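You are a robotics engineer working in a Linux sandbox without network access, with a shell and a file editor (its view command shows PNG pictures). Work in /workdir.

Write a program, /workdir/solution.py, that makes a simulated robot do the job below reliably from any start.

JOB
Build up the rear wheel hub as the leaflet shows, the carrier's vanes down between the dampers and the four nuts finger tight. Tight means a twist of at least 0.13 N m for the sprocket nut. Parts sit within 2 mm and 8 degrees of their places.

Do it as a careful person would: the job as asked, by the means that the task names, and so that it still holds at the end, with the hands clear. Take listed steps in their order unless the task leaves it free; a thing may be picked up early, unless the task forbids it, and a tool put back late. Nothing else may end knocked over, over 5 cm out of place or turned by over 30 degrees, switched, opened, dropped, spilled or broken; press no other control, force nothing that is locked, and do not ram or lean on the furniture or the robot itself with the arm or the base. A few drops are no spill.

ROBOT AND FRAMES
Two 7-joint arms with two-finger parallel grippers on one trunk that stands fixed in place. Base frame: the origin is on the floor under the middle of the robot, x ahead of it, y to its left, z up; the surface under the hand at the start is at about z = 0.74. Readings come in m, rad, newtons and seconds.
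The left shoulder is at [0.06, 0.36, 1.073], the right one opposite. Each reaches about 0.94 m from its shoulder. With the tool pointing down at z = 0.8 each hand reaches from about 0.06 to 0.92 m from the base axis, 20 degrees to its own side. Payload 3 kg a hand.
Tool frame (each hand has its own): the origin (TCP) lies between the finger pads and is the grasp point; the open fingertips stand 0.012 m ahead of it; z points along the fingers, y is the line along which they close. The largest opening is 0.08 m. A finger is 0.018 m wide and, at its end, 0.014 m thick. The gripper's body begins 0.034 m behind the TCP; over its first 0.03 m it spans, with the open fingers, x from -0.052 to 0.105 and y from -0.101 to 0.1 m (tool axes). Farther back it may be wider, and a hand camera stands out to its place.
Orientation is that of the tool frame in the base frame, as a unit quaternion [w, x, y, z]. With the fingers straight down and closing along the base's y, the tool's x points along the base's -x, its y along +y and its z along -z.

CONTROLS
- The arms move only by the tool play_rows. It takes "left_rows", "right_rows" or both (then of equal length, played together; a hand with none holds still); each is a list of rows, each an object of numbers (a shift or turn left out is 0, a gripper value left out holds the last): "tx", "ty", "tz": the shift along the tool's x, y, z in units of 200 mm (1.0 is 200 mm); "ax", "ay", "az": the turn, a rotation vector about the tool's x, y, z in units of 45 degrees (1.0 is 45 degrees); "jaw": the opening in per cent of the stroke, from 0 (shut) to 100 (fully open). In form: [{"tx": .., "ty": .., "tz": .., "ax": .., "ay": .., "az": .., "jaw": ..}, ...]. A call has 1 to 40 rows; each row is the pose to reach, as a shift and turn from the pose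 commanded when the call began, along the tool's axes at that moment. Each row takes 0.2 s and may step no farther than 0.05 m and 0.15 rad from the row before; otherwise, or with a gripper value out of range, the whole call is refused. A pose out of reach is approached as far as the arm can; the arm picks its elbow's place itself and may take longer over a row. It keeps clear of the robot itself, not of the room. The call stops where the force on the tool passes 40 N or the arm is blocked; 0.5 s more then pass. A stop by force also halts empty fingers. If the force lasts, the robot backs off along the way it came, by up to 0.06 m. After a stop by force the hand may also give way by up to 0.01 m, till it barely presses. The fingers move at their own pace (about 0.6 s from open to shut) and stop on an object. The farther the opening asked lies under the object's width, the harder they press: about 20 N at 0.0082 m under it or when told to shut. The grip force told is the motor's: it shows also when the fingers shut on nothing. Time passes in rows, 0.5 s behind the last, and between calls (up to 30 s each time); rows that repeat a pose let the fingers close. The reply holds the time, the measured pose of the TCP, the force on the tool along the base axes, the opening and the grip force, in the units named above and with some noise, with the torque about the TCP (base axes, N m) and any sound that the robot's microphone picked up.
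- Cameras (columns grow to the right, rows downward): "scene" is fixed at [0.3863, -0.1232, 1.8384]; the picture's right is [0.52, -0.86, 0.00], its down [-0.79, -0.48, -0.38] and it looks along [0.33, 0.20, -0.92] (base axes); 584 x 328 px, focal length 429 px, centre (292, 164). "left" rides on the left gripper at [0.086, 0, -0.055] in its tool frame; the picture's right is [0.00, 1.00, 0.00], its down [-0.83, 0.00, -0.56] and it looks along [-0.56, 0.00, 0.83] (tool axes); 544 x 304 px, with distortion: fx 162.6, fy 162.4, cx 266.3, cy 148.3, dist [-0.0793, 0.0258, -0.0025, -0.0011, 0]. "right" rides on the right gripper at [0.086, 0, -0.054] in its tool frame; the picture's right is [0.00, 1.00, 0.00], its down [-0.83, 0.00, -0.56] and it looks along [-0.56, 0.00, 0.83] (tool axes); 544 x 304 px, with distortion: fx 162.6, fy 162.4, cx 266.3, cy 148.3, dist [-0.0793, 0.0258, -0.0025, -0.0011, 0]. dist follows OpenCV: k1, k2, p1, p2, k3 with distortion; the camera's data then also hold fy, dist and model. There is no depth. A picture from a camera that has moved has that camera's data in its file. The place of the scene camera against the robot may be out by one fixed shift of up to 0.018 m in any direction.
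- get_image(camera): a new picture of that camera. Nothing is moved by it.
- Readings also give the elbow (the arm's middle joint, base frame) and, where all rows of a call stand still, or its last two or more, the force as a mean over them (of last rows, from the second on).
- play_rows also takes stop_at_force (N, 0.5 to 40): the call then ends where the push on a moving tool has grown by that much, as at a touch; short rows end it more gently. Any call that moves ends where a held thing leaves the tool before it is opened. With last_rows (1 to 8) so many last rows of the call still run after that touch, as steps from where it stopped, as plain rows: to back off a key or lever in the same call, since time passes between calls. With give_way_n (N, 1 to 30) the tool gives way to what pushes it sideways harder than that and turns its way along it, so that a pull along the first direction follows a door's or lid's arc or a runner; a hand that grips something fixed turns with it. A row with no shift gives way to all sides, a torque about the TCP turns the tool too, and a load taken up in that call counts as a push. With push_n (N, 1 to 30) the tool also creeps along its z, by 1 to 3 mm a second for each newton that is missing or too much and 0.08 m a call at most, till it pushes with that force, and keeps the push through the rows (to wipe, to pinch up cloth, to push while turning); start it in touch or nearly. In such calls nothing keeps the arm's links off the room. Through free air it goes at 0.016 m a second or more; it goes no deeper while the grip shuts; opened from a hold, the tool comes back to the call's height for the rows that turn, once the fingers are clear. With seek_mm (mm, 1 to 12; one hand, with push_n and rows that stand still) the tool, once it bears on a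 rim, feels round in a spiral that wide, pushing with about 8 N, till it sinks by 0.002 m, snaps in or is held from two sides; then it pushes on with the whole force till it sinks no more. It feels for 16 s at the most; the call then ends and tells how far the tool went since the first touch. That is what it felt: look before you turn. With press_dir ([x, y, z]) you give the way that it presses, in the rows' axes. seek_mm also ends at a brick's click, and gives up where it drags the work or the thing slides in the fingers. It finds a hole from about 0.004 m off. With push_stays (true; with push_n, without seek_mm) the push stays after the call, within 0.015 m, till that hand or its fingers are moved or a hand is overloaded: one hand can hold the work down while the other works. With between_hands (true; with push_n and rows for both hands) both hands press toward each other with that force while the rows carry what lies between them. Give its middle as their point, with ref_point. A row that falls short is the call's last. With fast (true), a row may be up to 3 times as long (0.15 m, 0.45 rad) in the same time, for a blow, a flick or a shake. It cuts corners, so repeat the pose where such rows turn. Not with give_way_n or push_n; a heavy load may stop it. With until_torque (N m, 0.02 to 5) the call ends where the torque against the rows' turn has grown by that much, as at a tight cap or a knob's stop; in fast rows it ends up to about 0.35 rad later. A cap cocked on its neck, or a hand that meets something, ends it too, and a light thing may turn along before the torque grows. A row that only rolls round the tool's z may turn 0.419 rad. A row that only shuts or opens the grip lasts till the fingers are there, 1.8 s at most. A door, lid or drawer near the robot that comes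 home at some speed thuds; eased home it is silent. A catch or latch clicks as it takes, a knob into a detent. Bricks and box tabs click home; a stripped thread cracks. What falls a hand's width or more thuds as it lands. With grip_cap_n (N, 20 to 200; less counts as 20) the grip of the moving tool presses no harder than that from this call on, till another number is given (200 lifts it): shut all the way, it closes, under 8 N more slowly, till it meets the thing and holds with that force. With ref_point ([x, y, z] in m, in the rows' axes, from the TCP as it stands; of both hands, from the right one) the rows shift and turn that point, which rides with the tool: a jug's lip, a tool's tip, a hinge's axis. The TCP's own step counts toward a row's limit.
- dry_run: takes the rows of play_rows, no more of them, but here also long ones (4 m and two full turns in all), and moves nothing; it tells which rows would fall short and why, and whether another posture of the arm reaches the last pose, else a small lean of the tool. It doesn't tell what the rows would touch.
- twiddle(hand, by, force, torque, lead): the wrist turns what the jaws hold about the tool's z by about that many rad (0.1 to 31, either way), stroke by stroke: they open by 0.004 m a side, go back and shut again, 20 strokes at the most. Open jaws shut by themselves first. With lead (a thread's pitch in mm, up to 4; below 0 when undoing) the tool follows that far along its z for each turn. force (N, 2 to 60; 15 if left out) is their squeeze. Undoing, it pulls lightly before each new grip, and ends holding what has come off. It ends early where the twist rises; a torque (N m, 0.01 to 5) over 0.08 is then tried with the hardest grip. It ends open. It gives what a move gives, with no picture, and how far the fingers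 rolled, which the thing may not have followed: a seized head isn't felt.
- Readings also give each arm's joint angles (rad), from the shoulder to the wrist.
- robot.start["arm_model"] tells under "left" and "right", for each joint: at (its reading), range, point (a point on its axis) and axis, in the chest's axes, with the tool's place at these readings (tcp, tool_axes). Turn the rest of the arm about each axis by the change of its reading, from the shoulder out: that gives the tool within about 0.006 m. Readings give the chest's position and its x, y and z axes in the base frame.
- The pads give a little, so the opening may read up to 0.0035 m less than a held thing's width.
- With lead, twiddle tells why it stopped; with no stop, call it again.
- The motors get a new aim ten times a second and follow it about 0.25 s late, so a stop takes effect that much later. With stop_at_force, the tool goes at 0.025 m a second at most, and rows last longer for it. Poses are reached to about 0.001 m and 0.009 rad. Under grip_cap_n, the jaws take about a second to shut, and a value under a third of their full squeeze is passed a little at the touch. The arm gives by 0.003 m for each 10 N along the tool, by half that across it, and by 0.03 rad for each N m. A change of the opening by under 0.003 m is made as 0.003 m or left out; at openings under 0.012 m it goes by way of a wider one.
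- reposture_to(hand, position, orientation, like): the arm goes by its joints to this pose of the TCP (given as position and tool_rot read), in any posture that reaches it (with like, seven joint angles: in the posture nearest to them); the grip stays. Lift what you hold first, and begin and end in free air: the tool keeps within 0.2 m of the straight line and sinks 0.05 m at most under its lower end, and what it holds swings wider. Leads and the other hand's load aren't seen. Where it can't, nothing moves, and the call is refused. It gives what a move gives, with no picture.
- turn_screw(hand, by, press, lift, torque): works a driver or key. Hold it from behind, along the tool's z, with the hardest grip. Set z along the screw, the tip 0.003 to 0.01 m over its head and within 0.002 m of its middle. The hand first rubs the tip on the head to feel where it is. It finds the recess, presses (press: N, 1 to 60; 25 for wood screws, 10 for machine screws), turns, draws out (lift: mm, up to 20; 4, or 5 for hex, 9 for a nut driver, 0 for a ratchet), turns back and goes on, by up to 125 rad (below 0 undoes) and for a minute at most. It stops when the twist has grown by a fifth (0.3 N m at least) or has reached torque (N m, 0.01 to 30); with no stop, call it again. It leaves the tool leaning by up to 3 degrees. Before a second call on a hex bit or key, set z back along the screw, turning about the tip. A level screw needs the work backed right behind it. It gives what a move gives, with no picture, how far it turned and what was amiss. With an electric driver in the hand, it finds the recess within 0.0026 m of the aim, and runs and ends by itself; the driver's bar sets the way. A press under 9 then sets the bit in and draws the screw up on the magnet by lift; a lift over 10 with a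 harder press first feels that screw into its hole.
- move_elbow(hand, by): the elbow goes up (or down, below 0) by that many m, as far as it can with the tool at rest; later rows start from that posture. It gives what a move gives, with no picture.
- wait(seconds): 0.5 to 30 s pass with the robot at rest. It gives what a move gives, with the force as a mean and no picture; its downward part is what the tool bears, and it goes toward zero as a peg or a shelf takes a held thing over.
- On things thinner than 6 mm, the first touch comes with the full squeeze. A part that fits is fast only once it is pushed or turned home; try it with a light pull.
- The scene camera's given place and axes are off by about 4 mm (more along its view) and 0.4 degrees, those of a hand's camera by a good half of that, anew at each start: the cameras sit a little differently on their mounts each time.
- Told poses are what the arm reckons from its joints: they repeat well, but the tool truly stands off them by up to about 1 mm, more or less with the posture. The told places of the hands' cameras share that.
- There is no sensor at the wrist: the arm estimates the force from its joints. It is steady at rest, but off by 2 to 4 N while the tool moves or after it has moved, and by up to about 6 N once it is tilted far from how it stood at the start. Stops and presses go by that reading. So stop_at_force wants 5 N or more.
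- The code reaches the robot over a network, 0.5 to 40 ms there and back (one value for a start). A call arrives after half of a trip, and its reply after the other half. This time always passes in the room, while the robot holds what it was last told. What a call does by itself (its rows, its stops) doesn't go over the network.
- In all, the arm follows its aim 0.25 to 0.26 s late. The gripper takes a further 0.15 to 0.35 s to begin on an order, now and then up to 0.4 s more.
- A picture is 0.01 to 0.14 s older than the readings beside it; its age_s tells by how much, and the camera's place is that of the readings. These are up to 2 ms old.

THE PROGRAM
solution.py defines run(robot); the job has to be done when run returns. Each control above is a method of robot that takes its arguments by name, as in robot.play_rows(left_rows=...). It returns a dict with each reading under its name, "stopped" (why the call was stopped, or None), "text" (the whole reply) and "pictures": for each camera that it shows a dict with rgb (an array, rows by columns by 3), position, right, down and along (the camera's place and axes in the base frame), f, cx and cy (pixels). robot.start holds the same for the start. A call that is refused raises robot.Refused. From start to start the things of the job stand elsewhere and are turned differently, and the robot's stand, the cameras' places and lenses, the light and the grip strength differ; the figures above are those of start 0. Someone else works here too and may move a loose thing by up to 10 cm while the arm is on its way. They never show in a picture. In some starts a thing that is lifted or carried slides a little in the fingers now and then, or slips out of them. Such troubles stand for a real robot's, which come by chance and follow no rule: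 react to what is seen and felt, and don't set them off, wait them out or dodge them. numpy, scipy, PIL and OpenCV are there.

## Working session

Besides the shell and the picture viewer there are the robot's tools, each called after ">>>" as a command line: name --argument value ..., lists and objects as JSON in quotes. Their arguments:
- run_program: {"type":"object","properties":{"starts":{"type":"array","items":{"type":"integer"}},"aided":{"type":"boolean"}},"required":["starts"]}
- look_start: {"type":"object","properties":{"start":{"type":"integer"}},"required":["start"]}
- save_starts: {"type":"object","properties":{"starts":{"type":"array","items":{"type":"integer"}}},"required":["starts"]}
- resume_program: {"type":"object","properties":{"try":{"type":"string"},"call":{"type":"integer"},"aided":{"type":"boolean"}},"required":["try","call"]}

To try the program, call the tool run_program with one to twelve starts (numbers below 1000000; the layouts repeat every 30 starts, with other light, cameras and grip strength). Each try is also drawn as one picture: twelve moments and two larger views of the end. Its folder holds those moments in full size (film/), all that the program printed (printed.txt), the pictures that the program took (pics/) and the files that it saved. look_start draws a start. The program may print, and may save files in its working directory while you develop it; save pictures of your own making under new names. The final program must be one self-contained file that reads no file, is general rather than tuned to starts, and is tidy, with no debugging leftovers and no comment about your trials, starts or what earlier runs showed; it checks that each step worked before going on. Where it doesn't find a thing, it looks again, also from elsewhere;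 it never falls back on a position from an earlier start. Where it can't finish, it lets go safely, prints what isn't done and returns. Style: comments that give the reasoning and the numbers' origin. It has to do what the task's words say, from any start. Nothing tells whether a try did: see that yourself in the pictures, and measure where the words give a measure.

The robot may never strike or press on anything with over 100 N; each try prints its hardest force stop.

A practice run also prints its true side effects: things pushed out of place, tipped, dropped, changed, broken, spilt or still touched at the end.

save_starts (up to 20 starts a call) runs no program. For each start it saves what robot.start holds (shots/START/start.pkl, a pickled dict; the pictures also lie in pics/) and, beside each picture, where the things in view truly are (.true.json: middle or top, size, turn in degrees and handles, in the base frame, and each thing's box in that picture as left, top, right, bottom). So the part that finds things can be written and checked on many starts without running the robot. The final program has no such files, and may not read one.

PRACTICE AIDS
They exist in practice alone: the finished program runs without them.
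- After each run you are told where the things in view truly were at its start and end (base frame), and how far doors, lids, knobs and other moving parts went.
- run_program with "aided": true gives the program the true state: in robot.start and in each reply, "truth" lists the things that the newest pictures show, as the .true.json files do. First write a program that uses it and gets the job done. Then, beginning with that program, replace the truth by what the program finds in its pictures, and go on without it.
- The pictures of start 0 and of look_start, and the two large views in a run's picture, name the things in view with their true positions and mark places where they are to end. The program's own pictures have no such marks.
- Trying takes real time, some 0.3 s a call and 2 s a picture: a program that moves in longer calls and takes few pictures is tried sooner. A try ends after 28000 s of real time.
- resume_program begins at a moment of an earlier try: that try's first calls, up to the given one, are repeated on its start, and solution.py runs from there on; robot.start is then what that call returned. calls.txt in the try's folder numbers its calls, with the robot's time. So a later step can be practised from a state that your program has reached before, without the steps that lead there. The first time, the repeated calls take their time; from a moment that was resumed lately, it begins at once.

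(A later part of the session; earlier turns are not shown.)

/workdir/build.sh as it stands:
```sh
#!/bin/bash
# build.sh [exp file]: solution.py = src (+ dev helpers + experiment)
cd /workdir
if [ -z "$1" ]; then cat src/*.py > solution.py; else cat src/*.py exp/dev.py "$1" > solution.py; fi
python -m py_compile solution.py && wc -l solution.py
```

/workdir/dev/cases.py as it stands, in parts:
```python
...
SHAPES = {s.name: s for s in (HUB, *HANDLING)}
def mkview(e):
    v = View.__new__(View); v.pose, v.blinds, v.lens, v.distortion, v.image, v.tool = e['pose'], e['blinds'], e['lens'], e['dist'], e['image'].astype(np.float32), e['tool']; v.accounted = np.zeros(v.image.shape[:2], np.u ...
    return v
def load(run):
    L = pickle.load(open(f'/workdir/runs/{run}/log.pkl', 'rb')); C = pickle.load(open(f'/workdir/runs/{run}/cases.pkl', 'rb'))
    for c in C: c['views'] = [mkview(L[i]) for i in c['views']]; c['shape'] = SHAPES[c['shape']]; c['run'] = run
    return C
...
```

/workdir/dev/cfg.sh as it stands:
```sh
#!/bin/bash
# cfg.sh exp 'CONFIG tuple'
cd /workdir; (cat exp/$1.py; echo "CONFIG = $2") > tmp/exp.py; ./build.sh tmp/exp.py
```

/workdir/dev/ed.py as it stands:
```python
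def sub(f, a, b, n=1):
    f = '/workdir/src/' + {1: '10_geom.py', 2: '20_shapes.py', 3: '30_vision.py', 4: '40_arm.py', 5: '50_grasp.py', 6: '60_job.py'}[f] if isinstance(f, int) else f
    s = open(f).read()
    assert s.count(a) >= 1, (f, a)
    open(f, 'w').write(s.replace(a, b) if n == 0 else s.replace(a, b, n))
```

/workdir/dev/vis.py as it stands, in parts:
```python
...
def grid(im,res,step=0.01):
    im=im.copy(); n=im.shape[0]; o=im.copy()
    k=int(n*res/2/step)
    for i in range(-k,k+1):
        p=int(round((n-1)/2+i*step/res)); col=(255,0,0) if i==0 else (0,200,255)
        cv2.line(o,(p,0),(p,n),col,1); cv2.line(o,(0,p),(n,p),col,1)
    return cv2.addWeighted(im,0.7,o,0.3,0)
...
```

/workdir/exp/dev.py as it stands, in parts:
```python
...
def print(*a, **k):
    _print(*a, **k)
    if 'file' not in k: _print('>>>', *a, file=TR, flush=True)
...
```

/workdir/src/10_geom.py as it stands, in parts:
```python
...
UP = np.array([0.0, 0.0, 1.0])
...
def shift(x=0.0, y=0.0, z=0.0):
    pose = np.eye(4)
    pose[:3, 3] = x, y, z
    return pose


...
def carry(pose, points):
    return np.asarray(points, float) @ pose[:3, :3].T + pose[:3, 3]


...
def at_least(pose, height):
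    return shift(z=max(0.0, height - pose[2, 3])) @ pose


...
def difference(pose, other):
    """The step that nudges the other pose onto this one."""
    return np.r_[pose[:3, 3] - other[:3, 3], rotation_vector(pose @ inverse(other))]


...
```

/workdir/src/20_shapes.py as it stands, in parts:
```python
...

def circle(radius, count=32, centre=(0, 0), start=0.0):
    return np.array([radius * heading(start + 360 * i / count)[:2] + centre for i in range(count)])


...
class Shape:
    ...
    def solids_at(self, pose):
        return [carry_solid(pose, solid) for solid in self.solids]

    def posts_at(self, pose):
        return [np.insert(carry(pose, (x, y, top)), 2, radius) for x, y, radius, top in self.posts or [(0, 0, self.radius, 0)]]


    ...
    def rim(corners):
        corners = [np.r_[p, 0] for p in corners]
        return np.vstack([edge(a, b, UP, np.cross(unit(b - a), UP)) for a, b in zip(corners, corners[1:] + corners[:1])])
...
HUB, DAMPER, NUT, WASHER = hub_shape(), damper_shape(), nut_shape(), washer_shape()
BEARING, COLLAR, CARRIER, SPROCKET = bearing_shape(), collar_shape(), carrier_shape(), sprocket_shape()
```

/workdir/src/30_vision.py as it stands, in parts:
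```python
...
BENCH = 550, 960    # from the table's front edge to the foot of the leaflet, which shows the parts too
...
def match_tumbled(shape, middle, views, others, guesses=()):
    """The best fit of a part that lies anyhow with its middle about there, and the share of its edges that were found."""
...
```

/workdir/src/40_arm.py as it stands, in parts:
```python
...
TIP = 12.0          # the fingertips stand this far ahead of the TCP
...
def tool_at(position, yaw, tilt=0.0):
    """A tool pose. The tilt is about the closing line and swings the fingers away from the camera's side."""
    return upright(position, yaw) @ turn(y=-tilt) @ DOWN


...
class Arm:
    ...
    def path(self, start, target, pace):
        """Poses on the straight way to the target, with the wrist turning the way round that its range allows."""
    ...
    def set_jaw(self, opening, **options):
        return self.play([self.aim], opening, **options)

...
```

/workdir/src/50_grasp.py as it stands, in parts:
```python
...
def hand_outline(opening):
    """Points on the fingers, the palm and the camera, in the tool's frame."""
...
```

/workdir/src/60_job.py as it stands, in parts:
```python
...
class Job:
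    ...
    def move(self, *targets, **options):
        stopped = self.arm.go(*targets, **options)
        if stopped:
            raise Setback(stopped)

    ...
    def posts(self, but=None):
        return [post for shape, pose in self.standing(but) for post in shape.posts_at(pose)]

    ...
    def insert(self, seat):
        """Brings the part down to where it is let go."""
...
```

```bash
cd /workdir/dev; cat > e_.py <<'EOF'
from ed import sub
sub(3, "(grid[..., 0] > BENCH[0]) & (grid[..., 0] < BENCH[1])", "(grid[..., 0] > BENCH[0] - 30) & (grid[..., 0] < BENCH[1])")
EOF
python e_.py; cd ..; dev/cfg.sh slips "'037_start67', 280, dict(carrier=[165, 0, None], sprocket=[300, 200, 0, None]), 'sprocket'"
```

```text
1746 solution.py
```

>>> resume_program --try "037_start67" --call 280

```text
start 67: the program ran to its end; ended at 1953 s after 475 calls; force stops 0; side effects: none; picture: runs/043_start67/film.png
truly, at the start (base frame, m): rear wheel hub middle [0.842, -0.056, 0.803], turned -85.0 degrees; wheel bearing middle [0.657, -0.385, 0.751], turned 124.0 degrees; rubber damper middle [0.627, 0.347, 0.756], turned 0.0 degrees; rubber damper middle [0.627, 0.279, 0.756], turned -6.0 degrees; rubber damper middle [0.627, 0.211, 0.756], turned 7.0 degrees; rubber damper middle [0.627, 0.143, 0.756], turned -2.0 degrees; rubber damper middle [0.693, 0.365, 0.756], turned -138.0 degrees; rubber damper middle [0.679, 0.293, 0.756], turned -21.0 degrees; rubber damper middle [0.695, 0.211, 0.756], turned 7.0 degrees; rubber damper middle [0.69, 0.128, 0.756], turned -65.0 degrees; sprocket carrier middle [0.656, -0.236, 0.767], turned -90.0 degrees; gold sprocket middle [0.786, -0.367, 0.767], turned -90.0 degrees; steel washer middle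 [0.825, 0.335, 0.753], turned -90.0 degrees; steel washer middle [0.825, 0.275, 0.753], turned -90.0 degrees; steel washer middle [0.825, 0.215, 0.753], turned -90.0 degrees; steel washer middle [0.825, 0.155, 0.753], turned -90.0 degrees
truly, at the end (base frame, m): rear wheel hub middle [0.644, -0.061, 0.803], turned -86.0 degrees; rubber damper middle [0.604, -0.08, 0.804], turned -154.0 degrees; rubber damper middle [0.625, -0.021, 0.804], turned 116.0 degrees; rubber damper middle [0.657, -0.019, 0.804], turned 71.0 degrees; rubber damper middle [0.683, -0.041, 0.804], turned 26.0 degrees; rubber damper middle [0.629, -0.103, 0.804], turned -108.0 degrees; rubber damper middle [0.663, -0.1, 0.804], turned -64.0 degrees; sprocket carrier middle [0.644, -0.061, 0.823], turned -85.0 degrees; gold sprocket middle [0.644, -0.06, 0.827], turned 94.0 degrees; steel washer middle [0.825, 0.335, 0.753], turned -90.0 degrees; steel washer middle [0.825, 0.275, 0.753], turned -90.0 degrees; steel washer middle [0.825, 0.215, 0.753], turned -90.0 degrees; steel washer middle [0.825, 0.155, 0.753], turned -90.0 degrees; blue axle collar middle [0.82, -0.21, 0.751], turned -90.0 degrees; sprocket nut middle [0.769, 0.343, 0.749], turned 8.0 degrees; sprocket nut middle [0.763, 0.275, 0.749], turned -90.0 degrees
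Trying again to fit a carrier: DROP 165 at [ 655. -226.  822.]
Trying again to fit a carrier: DROP 0 at [644. -61. 888.]
Trying again to fit a sprocket: DROP 300 at [ 769. -332.  780.]
Trying again to fit a sprocket: DROP 200 at [ 728. -241.  808.]
Trying again to fit a sprocket: DROP 0 at [641. -60. 879.]
Traceback (most recent call last):
  File "solution.py", line 1710, in run
    globals().get('body_', _run)(robot)
    ~~~~~~~~~~~~~~~~~~~~~~~~~~~~^^^^^^^
  File "solution.py", line 1743, in body_
    job.persist(f'fit a {shape.name}', lambda: job.fit_next(shape), 80)
    ~~~~~~~~~~~^^^^^^^^^^^^^^^^^^^^^^^^^^^^^^^^^^^^^^^^^^^^^^^^^^^^^^^^
  File "solution.py", line 1583, in persist
    self.retrieve()
    ~~~~~~~~~~~~~^^
  File "solution.py", line 1535, in retrieve
    pose = self.track_down(part)
  File "solution.py", line 1530, in track_down
    raise Stuck(f'the {shape.name} is not to be found')
<run_path>.Stuck: the sprocket is not to be found

real 2186 s, sim 0 s, 755 calls, 136 looks
```

```bash
cd /workdir; grep -E '>>>|== fit|rough plan|tumbled.*q (0\.[2-9]|1\.)' runs/043_start67/trace.txt | cut -c1-130 | head -70; awk '/DROP 0 at \[641/{f=1} f&&/tumbled/{print; if(++n>6) exit}' runs/043_start67/trace.txt
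```

```text
== fit carrier [ 0.  0. 16.] call 282 real 101 loose hub0 bea0 dam0 car1 spr1 was4 nut4 col1
>>> Trying again to fit a carrier: DROP 165 at [ 655. -226.  822.]
   fit#16 carrier tumbled 4 [ 653. -228.  773.] -> [ 654.4 -226.8  756.2] lean 0 q 0.73
   fit#68 carrier tumbled 4 [ 653. -228.  773.] -> [ 654.4 -226.8  756.2] lean 0 q 0.73
== fit carrier [ 0.  0. 16.] call 315 real 269 loose hub0 bea0 dam0 car1 spr1 was4 nut4 col1
>>> Trying again to fit a carrier: DROP 0 at [644. -61. 888.]
   fit#131 carrier tumbled 13 [644. -61. 812.] -> [643.2 -60.9 811.7] lean 0 q 0.68
   fit#166 carrier tumbled 13 [642. -60. 824.] -> [643.3 -61.2 811.8] lean 1 q 0.43
   fit#251 carrier tumbled 17 [643. -61. 812.] -> [643.3 -60.8 811.9] lean 0 q 0.70
== fit sprocket [ 0.  0. 22.] call 358 real 491 loose hub0 bea0 dam0 car0 spr1 was4 nut4 col1
>>> Trying again to fit a sprocket: DROP 300 at [ 769. -332.  780.]
   fit#271 sprocket tumbled 26 [ 765. -325.  764.] -> [ 764.  -321.4  762.8] lean 11 q 0.98
   rough plan cost 6.3 right [ 763. -320.  775.] yaw -64 lean 10 width 59.7 wide 78
   fit#282 sprocket tumbled 30 [ 787. -369.  770.] -> [ 785.6 -367.5  767.4] lean 0 q 0.94
== fit sprocket [ 0.  0. 22.] call 411 real 601 loose hub0 bea0 dam0 car0 spr1 was4 nut4 col1
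>>> Trying again to fit a sprocket: DROP 200 at [ 728. -241.  808.]
   fit#302 sprocket tumbled 39 [ 726. -240.  755.] -> [ 727.3 -241.9  752.2] lean 3 q 0.95
   rough plan cost 5.6 right [ 727. -242.  764.] yaw 34 lean 0 width 59.7 wide 78
   fit#313 sprocket tumbled 43 [ 784. -369.  770.] -> [ 785.1 -366.9  767.2] lean 0 q 0.95
== fit sprocket [ 0.  0. 22.] call 462 real 705 loose hub0 bea0 dam0 car0 spr1 was4 nut4 col1
>>> Trying again to fit a sprocket: DROP 0 at [641. -60. 879.]
   fit#342 sprocket tumbled 52 [643. -60. 849.] -> [643.1 -61.2 837.4] lean 18 q 0.35
   fit#1048 sprocket tumbled 80 [646. -62. 830.] -> [644.4 -62.2 840.5] lean 16 q 0.21
   fit#1180 sprocket tumbled 84 [ 562. -224.  752.] -> [ 570.  -218.4  737.3] lean 51 q 0.31
   fit#1191 sprocket tumbled 84 [ 690. -146.  773.] -> [ 676.9 -153.7  736.5] lean 58 q 0.40
   fit#1213 sprocket tumbled 84 [ 562. -224.  752.] -> [ 569.6 -209.5  736.8] lean 51 q 0.29
   fit#1224 sprocket tumbled 84 [ 658. -146.  767.] -> [ 665.  -155.7  739.9] lean 58 q 0.40
   fit#1235 sprocket tumbled 84 [ 664. -238.  767.] -> [ 681.  -226.3  814.5] lean 45 q 0.30
   fit#1346 sprocket tumbled 96 [ 714. -146.  764.] -> [ 726.  -153.7  735.8] lean 58 q 0.43
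   fit#1368 sprocket tumbled 96 [ 804. -146.  752.] -> [ 792.2 -166.3  756.8] lean 58 q 0.42
   fit#1379 sprocket tumbled 96 [ 906. -208.  743.] -> [ 890.  -222.3  735.9] lean 49 q 0.31
   fit#1390 sprocket tumbled 96 [ 804. -146.  752.] -> [ 803.7 -156.8  741.5] lean 58 q 0.40
   fit#1401 sprocket tumbled 96 [ 714. -146.  764.] -> [ 726.  -153.7  735.8] lean 58 q 0.43
   fit#1412 sprocket tumbled 96 [ 744. -248.  770.] -> [ 731.5 -215.2  803.6] lean 45 q 0.28
   fit#1423 sprocket tumbled 96 [ 900. -212.  749.] -> [ 890.  -224.1  736. ] lean 49 q 0.33
   fit#1446 sprocket tumbled 112 [ 570. -376.  773.] -> [ 569.7 -387.   736.8] lean 51 q 0.32
   fit#1468 sprocket tumbled 112 [ 670. -382.  779.] -> [ 634.4 -376.5  816.5] lean 51 q 0.27
   fit#1479 sprocket tumbled 112 [ 634. -386.  743.] -> [ 604.4 -376.   779.6] lean 51 q 0.32
   fit#1490 sprocket tumbled 112 [ 570. -376.  773.] -> [ 569.7 -387.   736.8] lean 51 q 0.32
   fit#1512 sprocket tumbled 112 [ 670. -382.  779.] -> [ 634.4 -376.5  816.5] lean 51 q 0.27
   fit#1523 sprocket tumbled 112 [ 634. -386.  743.] -> [ 604.4 -376.   779.6] lean 51 q 0.32
   fit#1535 sprocket tumbled 116 [ 604. -376.  780.] -> [ 588.7 -385.2  763.8] lean 60 q 0.35
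   fit#1579 sprocket tumbled 120 [ 898. -392.  752.] -> [ 890.3 -407.8  734.8] lean 50 q 0.30
   fit#1623 sprocket tumbled 120 [ 898. -392.  752.] -> [ 890.3 -407.8  734.8] lean 50 q 0.30
   fit#1635 sprocket tumbled 124 [ 890. -408.  735.] -> [ 888.  -397.   736.1] lean 56 q 0.29
>>> Traceback (most recent call last):
>>> real 2186 s, sim 0 s, 755 calls, 136 looks
   fit#330 sprocket tumbled 52 [643. -60. 827.] -> [643.1 -60.5 832.2] lean 0 q 0.00
   fit#342 sprocket tumbled 52 [643. -60. 849.] -> [643.1 -61.2 837.4] lean 18 q 0.35
   fit#354 sprocket tumbled 52 [643. -60. 871.] -> [637.  -58.4 856.1] lean 43 q 0.13
   fit#365 sprocket tumbled 52 [643. -62. 833.] -> [643.  -62.  833.2] lean 0 q 0.00
   fit#376 sprocket tumbled 52 [613. -98. 818.] -> [612.9 -94.3 827.5] lean 7 q 0.09
   fit#387 sprocket tumbled 52 [676. -26. 818.] -> [679.7 -30.7 835. ] lean 17 q 0.07
   fit#398 sprocket tumbled 52 [682. -92. 818.] -> [695.  -77.3 829. ] lean 12 q 0.09
```

```bash
cd /workdir/dev; cat > e_.py <<'EOF'
from ed import sub
sub(2, '''        """Whether much of it would lie inside these solids."""
        middle = self.middle(pose)
        core = middle + 0.75 * (carry(pose, self.edges[::3, :3]) - middle)
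        return sum((core @ solid[:, :3].T < solid[:, 3] - 1).all(1).mean() for solid in solids) > 0.1
''', '''        """Whether much of it would lie inside these solids, as told by a ring between its bore and its rim."""
        core = carry(pose, np.c_[circle(0.65 * self.radius), np.full(32, -min(self.depth / 2, 6))])
        return sum((core @ solid[:, :3].T < solid[:, 3] - 2).all(1).mean() for solid in solids) > 0.15
''')
sub(6, '''        others = [solid for kind, pose in near for solid in kind.solids_at(pose)]
        bulk''', '''        others = [solid for kind, pose in near for solid in kind.solids_at(pose)] + [np.r_[UP, self.arm.table][None]]
        bulk''')
sub(6, "posts, tray = self.posts(), self.arm.table + 12\n", "posts, tray, plain = self.posts(), self.arm.table + 12, shape.sure + 0.1\n")
sub(6, "if max(map(merit, fits)) < 0.75:", "if max(map(merit, fits)) < plain:")
sub(6, "(share < 0.7 or math.dist", "(share < plain or math.dist")
EOF
python e_.py; cd ..; sed -i 's/^def circle(radius, count=32, centre=(0, 0), start=0.0):$/&/' src/20_shapes.py; python - <<'EOF'
import sys; sys.path.insert(0,'/workdir/dev')
from cases import *
import time
t=time.time()
for _ in range(1000): circle(10)
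print(time.time()-t)
L=pickle.load(open('/workdir/runs/043_start67/log.pkl','rb')); S=pickle.load(open('/workdir/runs/043_start67/states.pkl','rb')); s=S[462]
hub=s['hub']; others=[so for n,p in s['fitted'] for so in SHAPES[n].solids_at(hub@p)]+[np.r_[UP,s['arms'][0][1]][None]]
views=[mkview(L[i]) for i in range(52,56)]; seat=hub@shift(z=22.5)
t=time.time(); T,q=match_tumbled(SPROCKET,SPROCKET.middle(seat),views,others,[seat]); print(np.round(difference(T,seat),1),q,time.time()-t)
EOF
```

```text
0.32260823249816895
[ 0.5 -0.2 -0.2 -0.   0.1 -0.4] 0.8863636363636364 8.750006675720215
```

```bash
cd /workdir; dev/cfg.sh slips "'037_start67', 332, dict(washer=[0, 240, None, 30, None, 10, None, 70, None]), 'washer'"
```

```text
1745 solution.py
```

>>> resume_program --try "037_start67" --call 332

```text
start 67: the program ran to its end; ended at 1647 s after 428 calls; force stops 1, the hardest at 40 N; side effects: none; picture: runs/044_start67/film.png
truly, at the start (base frame, m): rear wheel hub middle [0.842, -0.056, 0.803], turned -85.0 degrees; wheel bearing middle [0.657, -0.385, 0.751], turned 124.0 degrees; rubber damper middle [0.627, 0.347, 0.756], turned 0.0 degrees; rubber damper middle [0.627, 0.279, 0.756], turned -6.0 degrees; rubber damper middle [0.627, 0.211, 0.756], turned 7.0 degrees; rubber damper middle [0.627, 0.143, 0.756], turned -2.0 degrees; rubber damper middle [0.693, 0.365, 0.756], turned -138.0 degrees; rubber damper middle [0.679, 0.293, 0.756], turned -21.0 degrees; rubber damper middle [0.695, 0.211, 0.756], turned 7.0 degrees; rubber damper middle [0.69, 0.128, 0.756], turned -65.0 degrees; sprocket carrier middle [0.656, -0.236, 0.767], turned -90.0 degrees; gold sprocket middle [0.786, -0.367, 0.767], turned -90.0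 degrees; steel washer middle [0.825, 0.335, 0.753], turned -90.0 degrees; steel washer middle [0.825, 0.275, 0.753], turned -90.0 degrees; steel washer middle [0.825, 0.215, 0.753], turned -90.0 degrees; steel washer middle [0.825, 0.155, 0.753], turned -90.0 degrees
truly, at the end (base frame, m): rear wheel hub middle [0.644, -0.061, 0.803], turned -86.0 degrees; rubber damper middle [0.604, -0.081, 0.804], turned -153.0 degrees; rubber damper middle [0.63, -0.103, 0.804], turned -109.0 degrees; rubber damper middle [0.663, -0.101, 0.804], turned -63.0 degrees; sprocket carrier middle [0.644, -0.061, 0.823], turned -87.0 degrees; gold sprocket middle [0.644, -0.06, 0.827], turned 3.0 degrees; steel washer middle [0.699, -0.057, 0.831], turned -93.0 degrees; steel washer middle [0.648, -0.115, 0.831], turned 71.0 degrees; steel washer middle [0.641, -0.007, 0.831], turned -95.0 degrees; steel washer middle [0.59, -0.064, 0.831], turned -110.0 degrees; blue axle collar middle [0.82, -0.21, 0.751], turned -90.0 degrees; sprocket nut middle [0.769, 0.343, 0.749], turned 8.0 degrees; sprocket nut middle [0.763, 0.275, 0.749], turned -90.0 degrees; sprocket nut middle [0.763, 0.215, 0.749], turned -90.0 degrees; sprocket nut middle [0.763, 0.155, 0.749], turned -90.0 degrees; beige sprocket tray middle [0.73, -0.31, 0.755], turned -90.0 degrees
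Trying again to fit a washer: DROP 0 at [697. -57. 854.]
Trying again to fit a washer: DROP 240 at [771. 193. 778.]
Trying again to fit a washer: the washer has slipped
Trying again to fit a washer: the washer is not where it was
Trying again to fit a washer: DROP 30 at [657.  18. 857.]
Trying again to fit a washer: the fingers met something by the washer
Trying again to fit a washer: DROP 10 at [598. -58. 860.]
Trying again to fit a washer: DROP 70 at [692. -60. 855.]
Trying again to fit a washer: the grip on the washer is 0.0 wide
real 1350 s, sim 1648 s, 760 calls, 104 looks
```

```bash
cd /workdir; grep -E '>>>|== fit|rough plan|tumbled.*q (0\.[4-9]|1\.)|passed its limit' runs/044_start67/trace.txt | cut -c1-150 | head -70
```

```text
== fit washer [54.  0. 26.] call 334 real 278 loose hub0 bea0 dam0 car0 spr0 was4 nut4 col1
>>> Trying again to fit a washer: DROP 0 at [697. -57. 854.]
   fit#18 washer tumbled 3 [697. -57. 832.] -> [698.5 -57.5 831.1] lean 4 q 0.46
   fit#53 washer tumbled 3 [698. -57. 832.] -> [698.5 -57.5 831.1] lean 4 q 0.47
   fit#118 washer tumbled 7 [698. -57. 831.] -> [698.2 -57.4 831. ] lean 3 q 0.53
== fit washer [ 0. 54. 26.] call 376 real 397 loose hub0 bea0 dam0 car0 spr0 was3 nut4 col1
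>>> Trying again to fit a washer: DROP 240 at [771. 193. 778.]
   fit#137 washer tumbled 15 [771. 194. 748.] -> [771.  194.  745.7] lean 1 q 0.79
== fit washer [ 0. 54. 26.] call 405 real 461 loose hub0 bea0 dam0 car0 spr0 was3 nut4 col1
  l c412 t783.3 n1 [771.5 193.8 756.1] y-58.9 err [0.6 0.1 0.8] F [0.6 0.4 2. ] op 20.8/23  stopped in row 1 (left hand): the force on the tool passed
>>> Trying again to fit a washer: the washer has slipped
== fit washer [ 0. 54. 26.] call 424 real 489 loose hub0 bea0 dam0 car0 spr0 was3 nut4 col1
>>> Trying again to fit a washer: the washer is not where it was
== fit washer [ 0. 54. 26.] call 433 real 498 loose hub0 bea0 dam0 car0 spr0 was3 nut4 col1
>>> Trying again to fit a washer: DROP 30 at [657.  18. 857.]
   fit#179 washer tumbled 31 [658.  19. 832.] -> [657.1  19.1 832. ] lean 1 q 0.84
   rough plan cost 9.6 left [657.  19. 844.] yaw -60 lean 0 width 21.3 wide 38
   fit#190 washer tumbled 35 [688. 127. 748.] -> [688.9 127.6 745.9] lean 1 q 0.74
== fit washer [ 0. 54. 26.] call 486 real 653 loose hub0 bea0 dam0 car0 spr0 was3 nut4 col1
>>> Trying again to fit a washer: the fingers met something by the washer
== fit washer [ 0. 54. 26.] call 496 real 664 loose hub0 bea0 dam0 car0 spr0 was3 nut4 col1
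== fit washer [-54.   0.  26.] call 522 real 693 loose hub0 bea0 dam0 car0 spr0 was2 nut4 col1
>>> Trying again to fit a washer: DROP 10 at [598. -58. 860.]
   fit#353 washer tumbled 55 [590. -57. 837.] -> [590.3 -56.5 838. ] lean 59 q 0.44
   fit#366 washer tumbled 59 [ 625. -115.  825.] -> [ 623.5 -118.   827.2] lean 40 q 0.46
   fit#399 washer tumbled 59 [597. -38. 825.] -> [591.5 -36.3 830.6] lean 48 q 0.40
   fit#410 washer tumbled 59 [600. -38. 825.] -> [593.6 -35.7 832.3] lean 47 q 0.41
   rough plan cost 23.7 left [590. -49. 847.] yaw -86 lean 40 width 21.4 wide 38
   fit#551 washer tumbled 75 [629. 143. 748.] -> [628.4 143.4 745.8] lean 0 q 0.80
== fit washer [-54.   0.  26.] call 638 real 1070 loose hub0 bea0 dam0 car0 spr0 was2 nut4 col1
== fit washer [ -0. -54.  26.] call 660 real 1098 loose hub0 bea0 dam0 car0 spr0 was1 nut4 col1
>>> Trying again to fit a washer: DROP 70 at [692. -60. 855.]
   fit#579 washer tumbled 87 [695. -78. 832.] -> [695.3 -77.  829.7] lean 27 q 0.74
   rough plan cost 23.9 right [693. -82. 846.] yaw 67 lean 20 width 21.5 wide 38
>>> Trying again to fit a washer: the grip on the washer is 0.0 wide
   fit#590 washer tumbled 91 [696. -79. 828.] -> [694.8 -78.7 828.7] lean 19 q 0.71
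   rough plan cost 22.3 left [695. -79. 846.] yaw -76 lean 0 width 21.5 wide 38
   fit#601 washer tumbled 95 [628. 143. 748.] -> [627.2 142.9 745.8] lean 1 q 0.79
== fit washer [ -0. -54.  26.] call 737 real 1319 loose hub0 bea0 dam0 car0 spr0 was1 nut4 col1
>>> real 1350 s, sim 1648 s, 760 calls, 104 looks
```

```bash
cd /workdir; awk '/call 405 real/{f=1} f{print; if(++n>36) exit}' runs/044_start67/trace.txt | cut -c1-210; awk '/call 486 real/{f=1} f{print; if(++n>12) exit}' runs/044_start67/trace.txt | cut -c1-210
```

```text
== fit washer [ 0. 54. 26.] call 405 real 461 loose hub0 bea0 dam0 car0 spr0 was3 nut4 col1
  l c406 t777.0 n15 [792.2 160.  800. ] y-58.7 err [0.4 0.1 1. ] F [0.7 0.2 1.2] op 79.3/0   
 look 20 take call 407
   fit#139 washer examine [20] [769.6  195.9  753.29] yaw -163.69 lean [ 0.03 -0.07] q 0.50
   fit#140 washer examine [20] [770.81 193.74 746.74] yaw -163.70 lean [-0.    0.01] q 0.94
   fit#141 washer examine [20] [771.28 192.92 744.42] yaw -163.70 lean [-0.03  0.06] q 0.94
  l c408 t778.5 n4 [771.4 193.6 778.9] y-58.7 err [ 0.6 -0.1  0.2] F [ 0.1 -0.4  1.8] op 37.9/0   
 look 21 take call 409
   fit#142 washer examine [20, 21] [769.66 196.34 754.64] yaw -163.70 lean [ 0.   -0.02] q 0.33
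   fit#143 washer examine [20, 21] [770.73 193.86 747.11] yaw -163.71 lean [-0.03  0.03] q 0.92
   fit#144 washer examine [20, 21] [770.87 193.64 746.65] yaw -163.71 lean [-0.04  0.08] q 0.92
  l c410 t781.3 n10 [771.3 193.5 756.1] y-58.8 err [ 0.6 -0.4  2. ] F [-1.2  1.2  5.8] op 38.1/0 {'stop_at_force': 7}  
   lower -> 1.99
  l c411 t782.2 n2 [771.7 193.7 756. ] y-58.8 err [ 0.8 -0.   0.7] F [-0.8  1.4  5.4] op 37.9/0   
  l c412 t783.3 n1 [771.5 193.8 756.1] y-58.9 err [0.6 0.1 0.8] F [0.6 0.4 2. ] op 20.8/23  stopped in row 1 (left hand): the force on the tool passed its limit at 40 N (the readings are from after the  ['stops
 look 22 take call 413
   fit#145 washer see_load [22] [ 0.84 -0.38  0.68] yaw -105.00 lean [ 0.04 -0.07] q 0.82
  l c414 t784.3 n2 [771.6 193.3 776.1] y-58.9 err [ 0.1 -0.5  1. ] F [1.6 1.2 1.4] op 30.6/0   ['stops so far: 1, the hardest at 40 N']
  l c415 t789.5 n22 [640.8  -6.8 865.8] y-26.3 err [ 0.1 -0.5  1.5] F [-0.1  1.   1.3] op 30.6/0   ['stops so far: 1, the hardest at 40 N']
 look 23 sight call 416
>>> Trying again to fit a washer: the washer has slipped
  l c417 t794.0 n18 [678.8 293.5 766.9] y-5.2 err [-0.2 -0.1 -0.9] F [0.  2.3 0.4] op 30.6/0   ['stops so far: 1, the hardest at 40 N']
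  l c418 t795.9 n7 [679.2 293.3 756.3] y-5.2 err [ 0.2 -0.3  4.5] F [0.5 1.8 0.9] op 30.4/0 {'stop_at_force': 7} stopped in row 7 (left hand): the force on the tool changed by as much as was asked; the commande
  l c419 t797.1 n3 [679.1 293.2 756.3] y-5.2 err [ 0.1 -0.4  4.5] F [-0.1  1.7  1.4] op 30.6/0 {'stop_at_force': 7} stopped in row 3 (left hand): the force on the tool changed by as much as was asked; the comma
   lower -> 4.55
  l c420 t798.2 n1 [679.1 293.2 756.3] y-5.2 err [ 0.  -0.   0.7] F [0.3 2.1 1.3] op 42.4/0   ['stops so far: 1, the hardest at 40 N']
  l c421 t799.2 n1 [679.1 293.3 756.3] y-5.2 err [0.  0.1 0.7] F [0.4 2.  1.1] op 52.5/0   ['stops so far: 1, the hardest at 40 N']
  l c422 t800.9 n6 [678.4 293.1 902.4] y-5.2 err [-0.7 -0.1  0.1] F [0.5 1.1 0.9] op 52.5/0   ['stops so far: 1, the hardest at 40 N']
  l c423 t804.5 n15 [643.9 -60.6 902.3] y-35.9 err [-0.3  0.2 -0. ] F [-0.8  0.8  0.8] op 79.5/0   ['stops so far: 1, the hardest at 40 N']
 look 24 check_hub call 424
   fit#146 sprocket see_hub [24] [644.09 -60.85 829.67] yaw 93.62 lean [0.01 0.16] q 0.82
== fit washer [ 0. 54. 26.] call 424 real 489 loose hub0 bea0 dam0 car0 spr0 was3 nut4 col1
  l c425 t809.5 n18 [718.7 289.3 800.3] y-5.3 err [-0.6  0.1  0.3] F [-0.6  1.   1. ] op 79.5/0   ['stops so far: 1, the hardest at 40 N']
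 look 25 take call 426
   fit#147 washer examine [25] [671.73 303.56 755.37] yaw -110.16 lean [-0. -0.] q 0.13
   fit#148 washer examine [25] [689.44 288.81 746.8 ] yaw -110.16 lean [ 0. -0.] q 0.15
   fit#149 washer examine [25] [676.8  301.64 742.68] yaw -110.16 lean [ 0.01 -0.  ] q 0.15
== fit washer [ 0. 54. 26.] call 486 real 653 loose hub0 bea0 dam0 car0 spr0 was3 nut4 col1
  l c487 t967.7 n13 [727.6 117.2 798.8] y-15.1 err [ 0.  -0.1 -0.4] F [-0.5  0.3  2.3] op 79.6/0   ['stops so far: 1, the hardest at 40 N']
 look 40 take call 488
   fit#192 washer examine [40] [685.53 128.04 754.64] yaw 0.18 lean [ 0.01 -0.01] q 0.63
   fit#193 washer examine [40] [688.97 127.5  747.6 ] yaw 0.18 lean [-0.03 -0.  ] q 0.85
   fit#194 washer examine [40] [690.23 126.99 743.77] yaw 0.19 lean [-0.03  0.  ] q 0.65
  l c489 t969.2 n4 [689.2 127.7 779.9] y-14.5 err [0.2 0.2 0.3] F [-0.8  0.2  1.1] op 37.9/0   ['stops so far: 1, the hardest at 40 N']
 look 41 take call 490
   fit#195 washer examine [40, 41] [685.64 127.98 754.28] yaw 0.19 lean [ 0.   -0.03] q 0.39
   fit#196 washer examine [40, 41] [688.93 127.2  747.39] yaw 0.19 lean [-0.06  0.  ] q 0.79
   fit#197 washer examine [40, 41] [689.3  127.15 746.74] yaw 0.18 lean [-0.11 -0.  ] q 0.80
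  l c491 t971.4 n10 [688.8 127.3 766.2] y-14.6 err [-0.5  0.1 12.5] F [-0.4  0.1  1.5] op 37.9/0 {'stop_at_force': 7} stopped in row 7 (left hand): the force on the tool changed by as much as was asked; the com
  l c492 t972.5 n5 [688.7 127.2 766.3] y-14.6 err [-0.6  0.  12.6] F [-0.4  0.5  1.4] op 37.9/0 {'stop_at_force': 7} stopped in row 3 (left hand): the force on the tool changed by as much as was asked; the comm
```

```bash
cd /workdir/dev; cat > e_.py <<'EOF'
from ed import sub
sub(6, '''            self.move(shift(z=0.5) @ arm.aim, free=False)
        arm.set_jaw(0)
        if not max''', '''            self.move(at_least(arm.aim, arm.tool[2, 3] + 0.5), free=False)
        self.move(arm.aim, jaw=0, rest=0)
        if not max''')
EOF
python e_.py; cd ..; dev/cfg.sh slips "'037_start67', 427, dict(nut=[0, 25, 8, None, 70, 45, None], collar=[200, 100, 50, 15, 0, None]), 'collar'"
```

```text
1745 solution.py
```

>>> resume_program --try "037_start67" --call 427

```text
start 67: the program ran to its end; ended at 6614 s after 2041 calls; force stops 0; side effects: none; picture: runs/045_start67/film.png
truly, at the start (base frame, m): rear wheel hub middle [0.842, -0.056, 0.803], turned -85.0 degrees; wheel bearing middle [0.657, -0.385, 0.751], turned 124.0 degrees; rubber damper middle [0.627, 0.347, 0.756], turned 0.0 degrees; rubber damper middle [0.627, 0.279, 0.756], turned -6.0 degrees; rubber damper middle [0.627, 0.211, 0.756], turned 7.0 degrees; rubber damper middle [0.627, 0.143, 0.756], turned -2.0 degrees; rubber damper middle [0.693, 0.365, 0.756], turned -138.0 degrees; rubber damper middle [0.679, 0.293, 0.756], turned -21.0 degrees; rubber damper middle [0.695, 0.211, 0.756], turned 7.0 degrees; rubber damper middle [0.69, 0.128, 0.756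], turned -65.0 degrees; sprocket carrier middle [0.656, -0.236, 0.767], turned -90.0 degrees; gold sprocket middle [0.786, -0.367, 0.767], turned -90.0 degrees; steel washer middle [0.825, 0.335, 0.753], turned -90.0 degrees; steel washer middle [0.825, 0.275, 0.753], turned -90.0 degrees; steel washer middle [0.825, 0.215, 0.753], turned -90.0 degrees; steel washer middle [0.825, 0.155, 0.753], turned -90.0 degrees
truly, at the end (base frame, m): rear wheel hub middle [0.644, -0.061, 0.803], turned -86.0 degrees; rubber damper middle [0.604, -0.08, 0.804], turned -154.0 degrees; rubber damper middle [0.625, -0.021, 0.804], turned 116.0 degrees; rubber damper middle [0.63, -0.103, 0.804], turned -109.0 degrees; rubber damper middle [0.663, -0.101, 0.804], turned -64.0 degrees; sprocket carrier middle [0.644, -0.061, 0.823], turned -87.0 degrees; gold sprocket middle [0.644, -0.061, 0.827], turned 3.0 degrees; steel washer middle [0.698, -0.058, 0.831], turned -98.0 degrees; steel washer middle [0.642, -0.007, 0.831], turned -118.0 degrees; steel washer middle [0.59, -0.063, 0.831], turned -109.0 degrees; steel washer middle [0.647, -0.114, 0.831], turned -100.0 degrees; blue axle collar middle [0.82, -0.21, 0.751], turned -90.0 degrees; sprocket nut middle [0.656, 0.036, 0.745], turned 66.0 degrees; sprocket nut middle [0.698, -0.058, 0.838], turned 14.0 degrees; sprocket nut middle [0.59, -0.063, 0.838], turned 15.0 degrees; sprocket nut middle [0.641, -0.007, 0.838], turned -75.0 degrees
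mmanded pose is now the measured one
Trying again to fit a nut: DROP 70 at [674.  55. 845.]
Trying again to fit a nut: DROP 45 at [657.  36. 853.]
Trying again to fit a nut: stopped in row 2 (left hand): the held thing left the tool; the commanded pose is now the measured one
Trying again to fit a nut: the nut lies awkwardly
Trying again to fit a nut: the nut is seen where the hand cannot take it
Trying again to fit a nut: the nut lies awkwardly
Trying again to fit a nut: the nut is seen where the hand cannot take it
Trying again to fit a nut: the nut is seen where the hand cannot take it
Trying again to fit a nut: the nut is seen where the hand cannot take it
Trying again to fit a nut: the nut is seen where the hand cannot take it
Trying again to fit a nut: the nut is seen where the hand cannot take it
Trying again to fit a nut: the nut is seen where the hand cannot take it
Trying again to fit a nut: the nut is seen where the hand cannot take it
Trying again to fit a nut: the nut is seen where the hand cannot take it
Trying again to fit a nut: the nut is seen where the hand cannot take it
Trying again to fit a nut: the grip on the nut is 0.0 wide
Trying again to fit a nut: the grip on the nut is 0.0 wide
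Trying again to fit a nut: the grip on the nut is 0.0 wide
Trying again to fit a nut: the nut is seen where the hand cannot take it
Trying again to fit a nut: the grip on the nut is 0.0 wide
Trying again to fit a nut: the fingers met something by the nut
Trying again to fit a nut: the fingers met something by the nut
Trying again to fit a nut: the grip on the nut is 0.0 wide
Trying again to fit a nut: the fingers met something by the nut
Trying again to fit a nut: the fingers met something by the nut
Trying again to fit a nut: the nut is seen where the hand cannot take it
Traceback (most recent call last):
  File "solution.py", line 1709, in run
    globals().get('body_', _run)(robot)
    ~~~~~~~~~~~~~~~~~~~~~~~~~~~~^^^^^^^
  File "solution.py", line 1742, in body_
    job.persist(f'fit a {shape.name}', lambda: job.fit_next(shape), 80)
    ~~~~~~~~~~~^^^^^^^^^^^^^^^^^^^^^^^^^^^^^^^^^^^^^^^^^^^^^^^^^^^^^^^^
  File "solution.py", line 1582, in persist
    self.retrieve()
    ~~~~~~~~~~~~~^^
  File "solution.py", line 1534, in retrieve
    pose = self.track_down(part)
  File "solution.py", line 1529, in track_down
    raise Stuck(f'the {shape.name} is not to be found')
<run_path>.Stuck: the nut is not to be found

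real 5960 s, sim 0 s, 2468 calls, 525 looks
```

```bash
cd /workdir; grep -E '>>>|== fit|rough plan|tumbled.*q (0\.[5-9]|1\.)|passed its limit' runs/045_start67/trace.txt | cut -c1-130 | head -64
```

```text
== fit nut [54.  0. 37.] call 429 real 78 loose hub0 bea0 dam0 car0 spr0 was0 nut4 col1
>>> Trying again to fit a nut: DROP 0 at [699. -58. 859.]
   fit#28 nut tumbled 3 [699. -57. 845.] -> [697.8 -57.6 847.4] lean 0 q 0.85
   fit#40 nut tumbled 3 [699. -57. 851.] -> [697.8 -57.6 847.4] lean 0 q 0.84
   rough plan cost 3.4 right [698. -58. 859.] yaw 3 lean 0 width 16.9 wide 33
   fit#51 nut tumbled 7 [628. 144. 749.] -> [627.9 144.2 750.1] lean 0 q 0.95
== fit nut [54.  0. 37.] call 482 real 176 loose hub0 bea0 dam0 car0 spr0 was0 nut4 col1
>>> Trying again to fit a nut: DROP 25 at [690. -32. 860.]
   fit#69 nut tumbled 15 [688. -32. 827.] -> [689.3 -32.3 829.8] lean 1 q 0.83
   rough plan cost 12.0 left [689. -32. 842.] yaw -56 lean 0 width 17.0 wide 33
   fit#80 nut tumbled 19 [629. 144. 749.] -> [628.1 144.5 749.9] lean 1 q 0.97
== fit nut [54.  0. 37.] call 535 real 272 loose hub0 bea0 dam0 car0 spr0 was0 nut4 col1
>>> Trying again to fit a nut: stopped in row 5 (left hand): the held thing left the tool; the commanded pose is now the measured 
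   fit#97 nut tumbled 27 [626. 143. 749.] -> [625.1 142.8 750.2] lean 1 q 0.92
== fit nut [54.  0. 37.] call 562 real 311 loose hub0 bea0 dam0 car0 spr0 was0 nut4 col1
== fit nut [ 0. 54. 37.] call 650 real 498 loose hub0 bea0 dam0 car0 spr0 was0 nut3 col1
>>> Trying again to fit a nut: DROP 70 at [674.  55. 845.]
   fit#222 nut tumbled 43 [674.  56. 746.] -> [674.2  55.5 746.2] lean 1 q 0.68
== fit nut [ 0. 54. 37.] call 693 real 604 loose hub0 bea0 dam0 car0 spr0 was0 nut3 col1
>>> Trying again to fit a nut: DROP 45 at [657.  36. 853.]
   fit#331 nut tumbled 59 [656.  38. 746.] -> [656.4  36.5 746.4] lean 1 q 0.81
   fit#343 nut tumbled 63 [656.  37. 746.] -> [656.7  36.5 746.2] lean 1 q 0.74
== fit nut [ 0. 54. 37.] call 761 real 750 loose hub0 bea0 dam0 car0 spr0 was0 nut3 col1
>>> Trying again to fit a nut: stopped in row 2 (left hand): the held thing left the tool; the commanded pose is now the measured 
   fit#360 nut tumbled 71 [763. 155. 749.] -> [762.  155.1 750.1] lean 1 q 0.94
== fit nut [ 0. 54. 37.] call 786 real 790 loose hub0 bea0 dam0 car0 spr0 was0 nut3 col1
== fit nut [-54.   0.  37.] call 876 real 930 loose hub0 bea0 dam0 car0 spr0 was0 nut2 col1
>>> Trying again to fit a nut: the nut lies awkwardly
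   fit#414 nut tumbled 80 [675.  58. 746.] -> [674.4  55.5 746.5] lean 0 q 0.70
>>> Trying again to fit a nut: the nut is seen where the hand cannot take it
   fit#469 nut tumbled 84 [675.  58. 746.] -> [674.3  55.5 746.4] lean 1 q 0.66
   fit#514 nut tumbled 84 [675.  58. 746.] -> [674.3  55.5 746.4] lean 1 q 0.66
   fit#570 nut tumbled 88 [674.  56. 746.] -> [674.3  55.7 746.3] lean 1 q 0.70
   rough plan cost 29.8 left [673.  63. 767.] yaw -79 lean 20 width 17.0 wide 33
   fit#581 nut tumbled 92 [764. 156. 749.] -> [763.4 155.9 750.1] lean 0 q 0.97
== fit nut [-54.   0.  37.] call 942 real 1141 loose hub0 bea0 dam0 car0 spr0 was0 nut2 col1
== fit nut [ -0. -54.  37.] call 1031 real 1279 loose hub0 bea0 dam0 car0 spr0 was0 nut1 col1
>>> Trying again to fit a nut: the nut lies awkwardly
   fit#604 nut tumbled 101 [657.  39. 746.] -> [656.6  36.5 746.5] lean 1 q 0.78
>>> Trying again to fit a nut: the nut is seen where the hand cannot take it
   fit#616 nut tumbled 105 [657.  39. 746.] -> [656.6  36.5 746.4] lean 1 q 0.80
>>> Trying again to fit a nut: the nut is seen where the hand cannot take it
   fit#628 nut tumbled 109 [657.  39. 746.] -> [656.7  36.5 746.6] lean 2 q 0.74
   fit#664 nut tumbled 109 [657.  39. 746.] -> [656.7  36.5 746.6] lean 2 q 0.74
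>>> Trying again to fit a nut: the nut is seen where the hand cannot take it
   fit#698 nut tumbled 113 [657.  39. 746.] -> [656.6  36.5 746.1] lean 1 q 0.78
   fit#734 nut tumbled 113 [657.  39. 746.] -> [656.6  36.5 746.1] lean 1 q 0.78
>>> Trying again to fit a nut: the nut is seen where the hand cannot take it
   fit#760 nut tumbled 117 [657.  39. 746.] -> [656.7  36.5 746.4] lean 1 q 0.78
   fit#797 nut tumbled 117 [657.  39. 746.] -> [656.7  36.5 746.4] lean 1 q 0.78
>>> Trying again to fit a nut: the nut is seen where the hand cannot take it
   fit#833 nut tumbled 121 [657.  39. 746.] -> [656.5  36.7 746.6] lean 1 q 0.79
   fit#878 nut tumbled 121 [657.  39. 746.] -> [656.5  36.7 746.6] lean 1 q 0.79
>>> Trying again to fit a nut: the nut is seen where the hand cannot take it
   fit#901 nut tumbled 125 [657.  39. 746.] -> [656.7  36.4 746.6] lean 1 q 0.79
   fit#939 nut tumbled 125 [657.  37. 746.] -> [656.7  36.4 746.6] lean 1 q 0.80
>>> Trying again to fit a nut: the nut is seen where the hand cannot take it
   fit#964 nut tumbled 129 [657.  39. 746.] -> [656.6  36.5 746. ] lean 1 q 0.77
   fit#1009 nut tumbled 129 [657.  39. 746.] -> [656.6  36.5 746. ] lean 1 q 0.75
   fit#1031 nut tumbled 133 [656.  38. 746.] -> [656.5  36.4 746.2] lean 0 q 0.80
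   fit#1086 nut tumbled 133 [656.  38. 746.] -> [656.5  36.4 746.2] lean 1 q 0.80
   fit#1142 nut tumbled 137 [657.  36. 746.] -> [656.7  36.4 746.2] lean 1 q 0.78
>>> Trying again to fit a nut: the nut is seen where the hand cannot take it
   fit#1232 nut tumbled 145 [657.  39. 746.] -> [656.4  36.5 746.1] lean 1 q 0.74
```

```bash
cd /workdir/dev; cat > t3.py <<'EOF'
from cases import *
hub = shift(0, 0, 67)
for stage, fitted in (('bare', [(HUB, hub)]), ('sprocket', [(HUB, hub), (CARRIER, hub @ shift(z=16.5)), (SPROCKET, hub @ shift(z=22.5))])):
    posts = [q for k, p in fitted for q in k.posts_at(p)]
    for tips, op, name in ((2, 33, 'nut'), (12, 48, 'damper'), (22, 48, 'damper on plate')):
        out = []
        for lean in range(-50, 61, 10):
            best = None
            for r in range(80, 160, 2):
                for yaw in (0, 180, 15, 165):
                    t = tool_at((r, 0, tips), yaw, lean) @ shift(z=-TIP)
                    P = carry(t, hand_outline(op)); ps = np.array(posts)
                    beside = np.linalg.norm(P[:, None, :2] - ps[:, :2], axis=-1) - ps[:, 2]
                    if np.maximum(beside, P[:, 2:] - ps[:, 3]).min() > 0 and P[24:, 2].min() > 3: best = (r, yaw, round(P[24:, 2].min())); break
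                if best: break
            out.append((lean, best))
        print(stage, name, ' '.join('%d:%s' % (l, b) for l, b in out if b))
EOF
python t3.py; grep -n 'free' -c ../runs/037_start67/trace.txt; awk '/op 1[34]\./{f=1} f{print; if(++n>8) exit}' ../runs/037_start67/trace.txt | cut -c1-150
```

```text
bare nut -40:(80, 0, 12) -30:(84, 0, 25) -20:(114, 0, 38) -10:(132, 0, 43) 0:(120, 180, 47) 10:(98, 180, 35) 20:(82, 180, 15)
bare damper -50:(80, 0, 9) -40:(80, 0, 22) -30:(80, 0, 35) -20:(90, 0, 48) -10:(114, 0, 53) 0:(90, 180, 57) 10:(82, 180, 45) 20:(80, 180, 25) 30:(80, 180, 5)
bare damper on plate -50:(80, 0, 19) -40:(80, 0, 32) -30:(80, 0, 45) -20:(90, 0, 58) -10:(98, 180, 63) 0:(80, 180, 67) 10:(80, 180, 55) 20:(80, 180, 35) 30:(80, 180, 15)
sprocket nut -40:(106, 0, 12) -30:(124, 0, 25) -20:(154, 180, 38) -10:(146, 180, 43) 0:(138, 180, 47) 10:(126, 180, 35) 20:(114, 180, 15)
sprocket damper -50:(88, 0, 9) -40:(106, 0, 22) -30:(120, 0, 35) -20:(140, 0, 48) -10:(146, 180, 53) 0:(138, 180, 57) 10:(126, 180, 45) 20:(114, 180, 25) 30:(102, 180, 5)
sprocket damper on plate -50:(88, 0, 19) -40:(92, 0, 32) -30:(110, 0, 45) -20:(132, 0, 58) -10:(146, 180, 63) 0:(138, 180, 67) 10:(126, 180, 55) 20:(90, 180, 35) 30:(90, 180, 15)
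0
  r c10 t23.1 n14 [797.  -60.3 839.6] y4.9 err [ 0.6 -0.3 -0.1] F [ 0.2 -0.7  0.9] op 13.9/0   
  r c11 t27.8 n22 [797.4 -60.  806.4] y4.9 err [ 1.  -0.   8.7] F [ 0.7  0.8 -0.1] op 13.9/0 {'stop_at_force': 7} stopped in row 21 (right hand): the 
  r c12 t29.3 n6 [797.3 -60.1 806.5] y4.5 err [ 0.9 -0.1  8.8] F [ 4.   2.  -0.4] op 13.9/0 {'stop_at_force': 7} stopped in row 4 (right hand): the fo
   lower -> 8.82
  r c13 t30.2 n2 [797.3 -60.1 806.5] y4.5 err [ 0.  0. -1.] F [ 5.   1.3 -1.8] op 13.9/0   
  r c14 t31.4 n1 [797.  -60.1 806.6] y4.5 err [-0.3  0.  -0.9] F [3.  1.  0.2] op 7.2/23   
  r c15 t39.9 n40 [703.6 -63.9 810.3] y4.2 err [ 5.5 -2.7  2.8] F [19.2 -0.9  1.6] op 7.2/23   
  r c16 t48.5 n40 [606.4 -64.5 814. ] y4.1 err [ 7.9 -2.2  6.5] F [22.1 -1.1  9.4] op 7.0/23   
  r c17 t50.8 n9 [594.5 -64.8 814.3] y4.1 err [ 1.4 -2.4  6.8] F [ 4.6 -6.  13. ] op 7.0/23   
```

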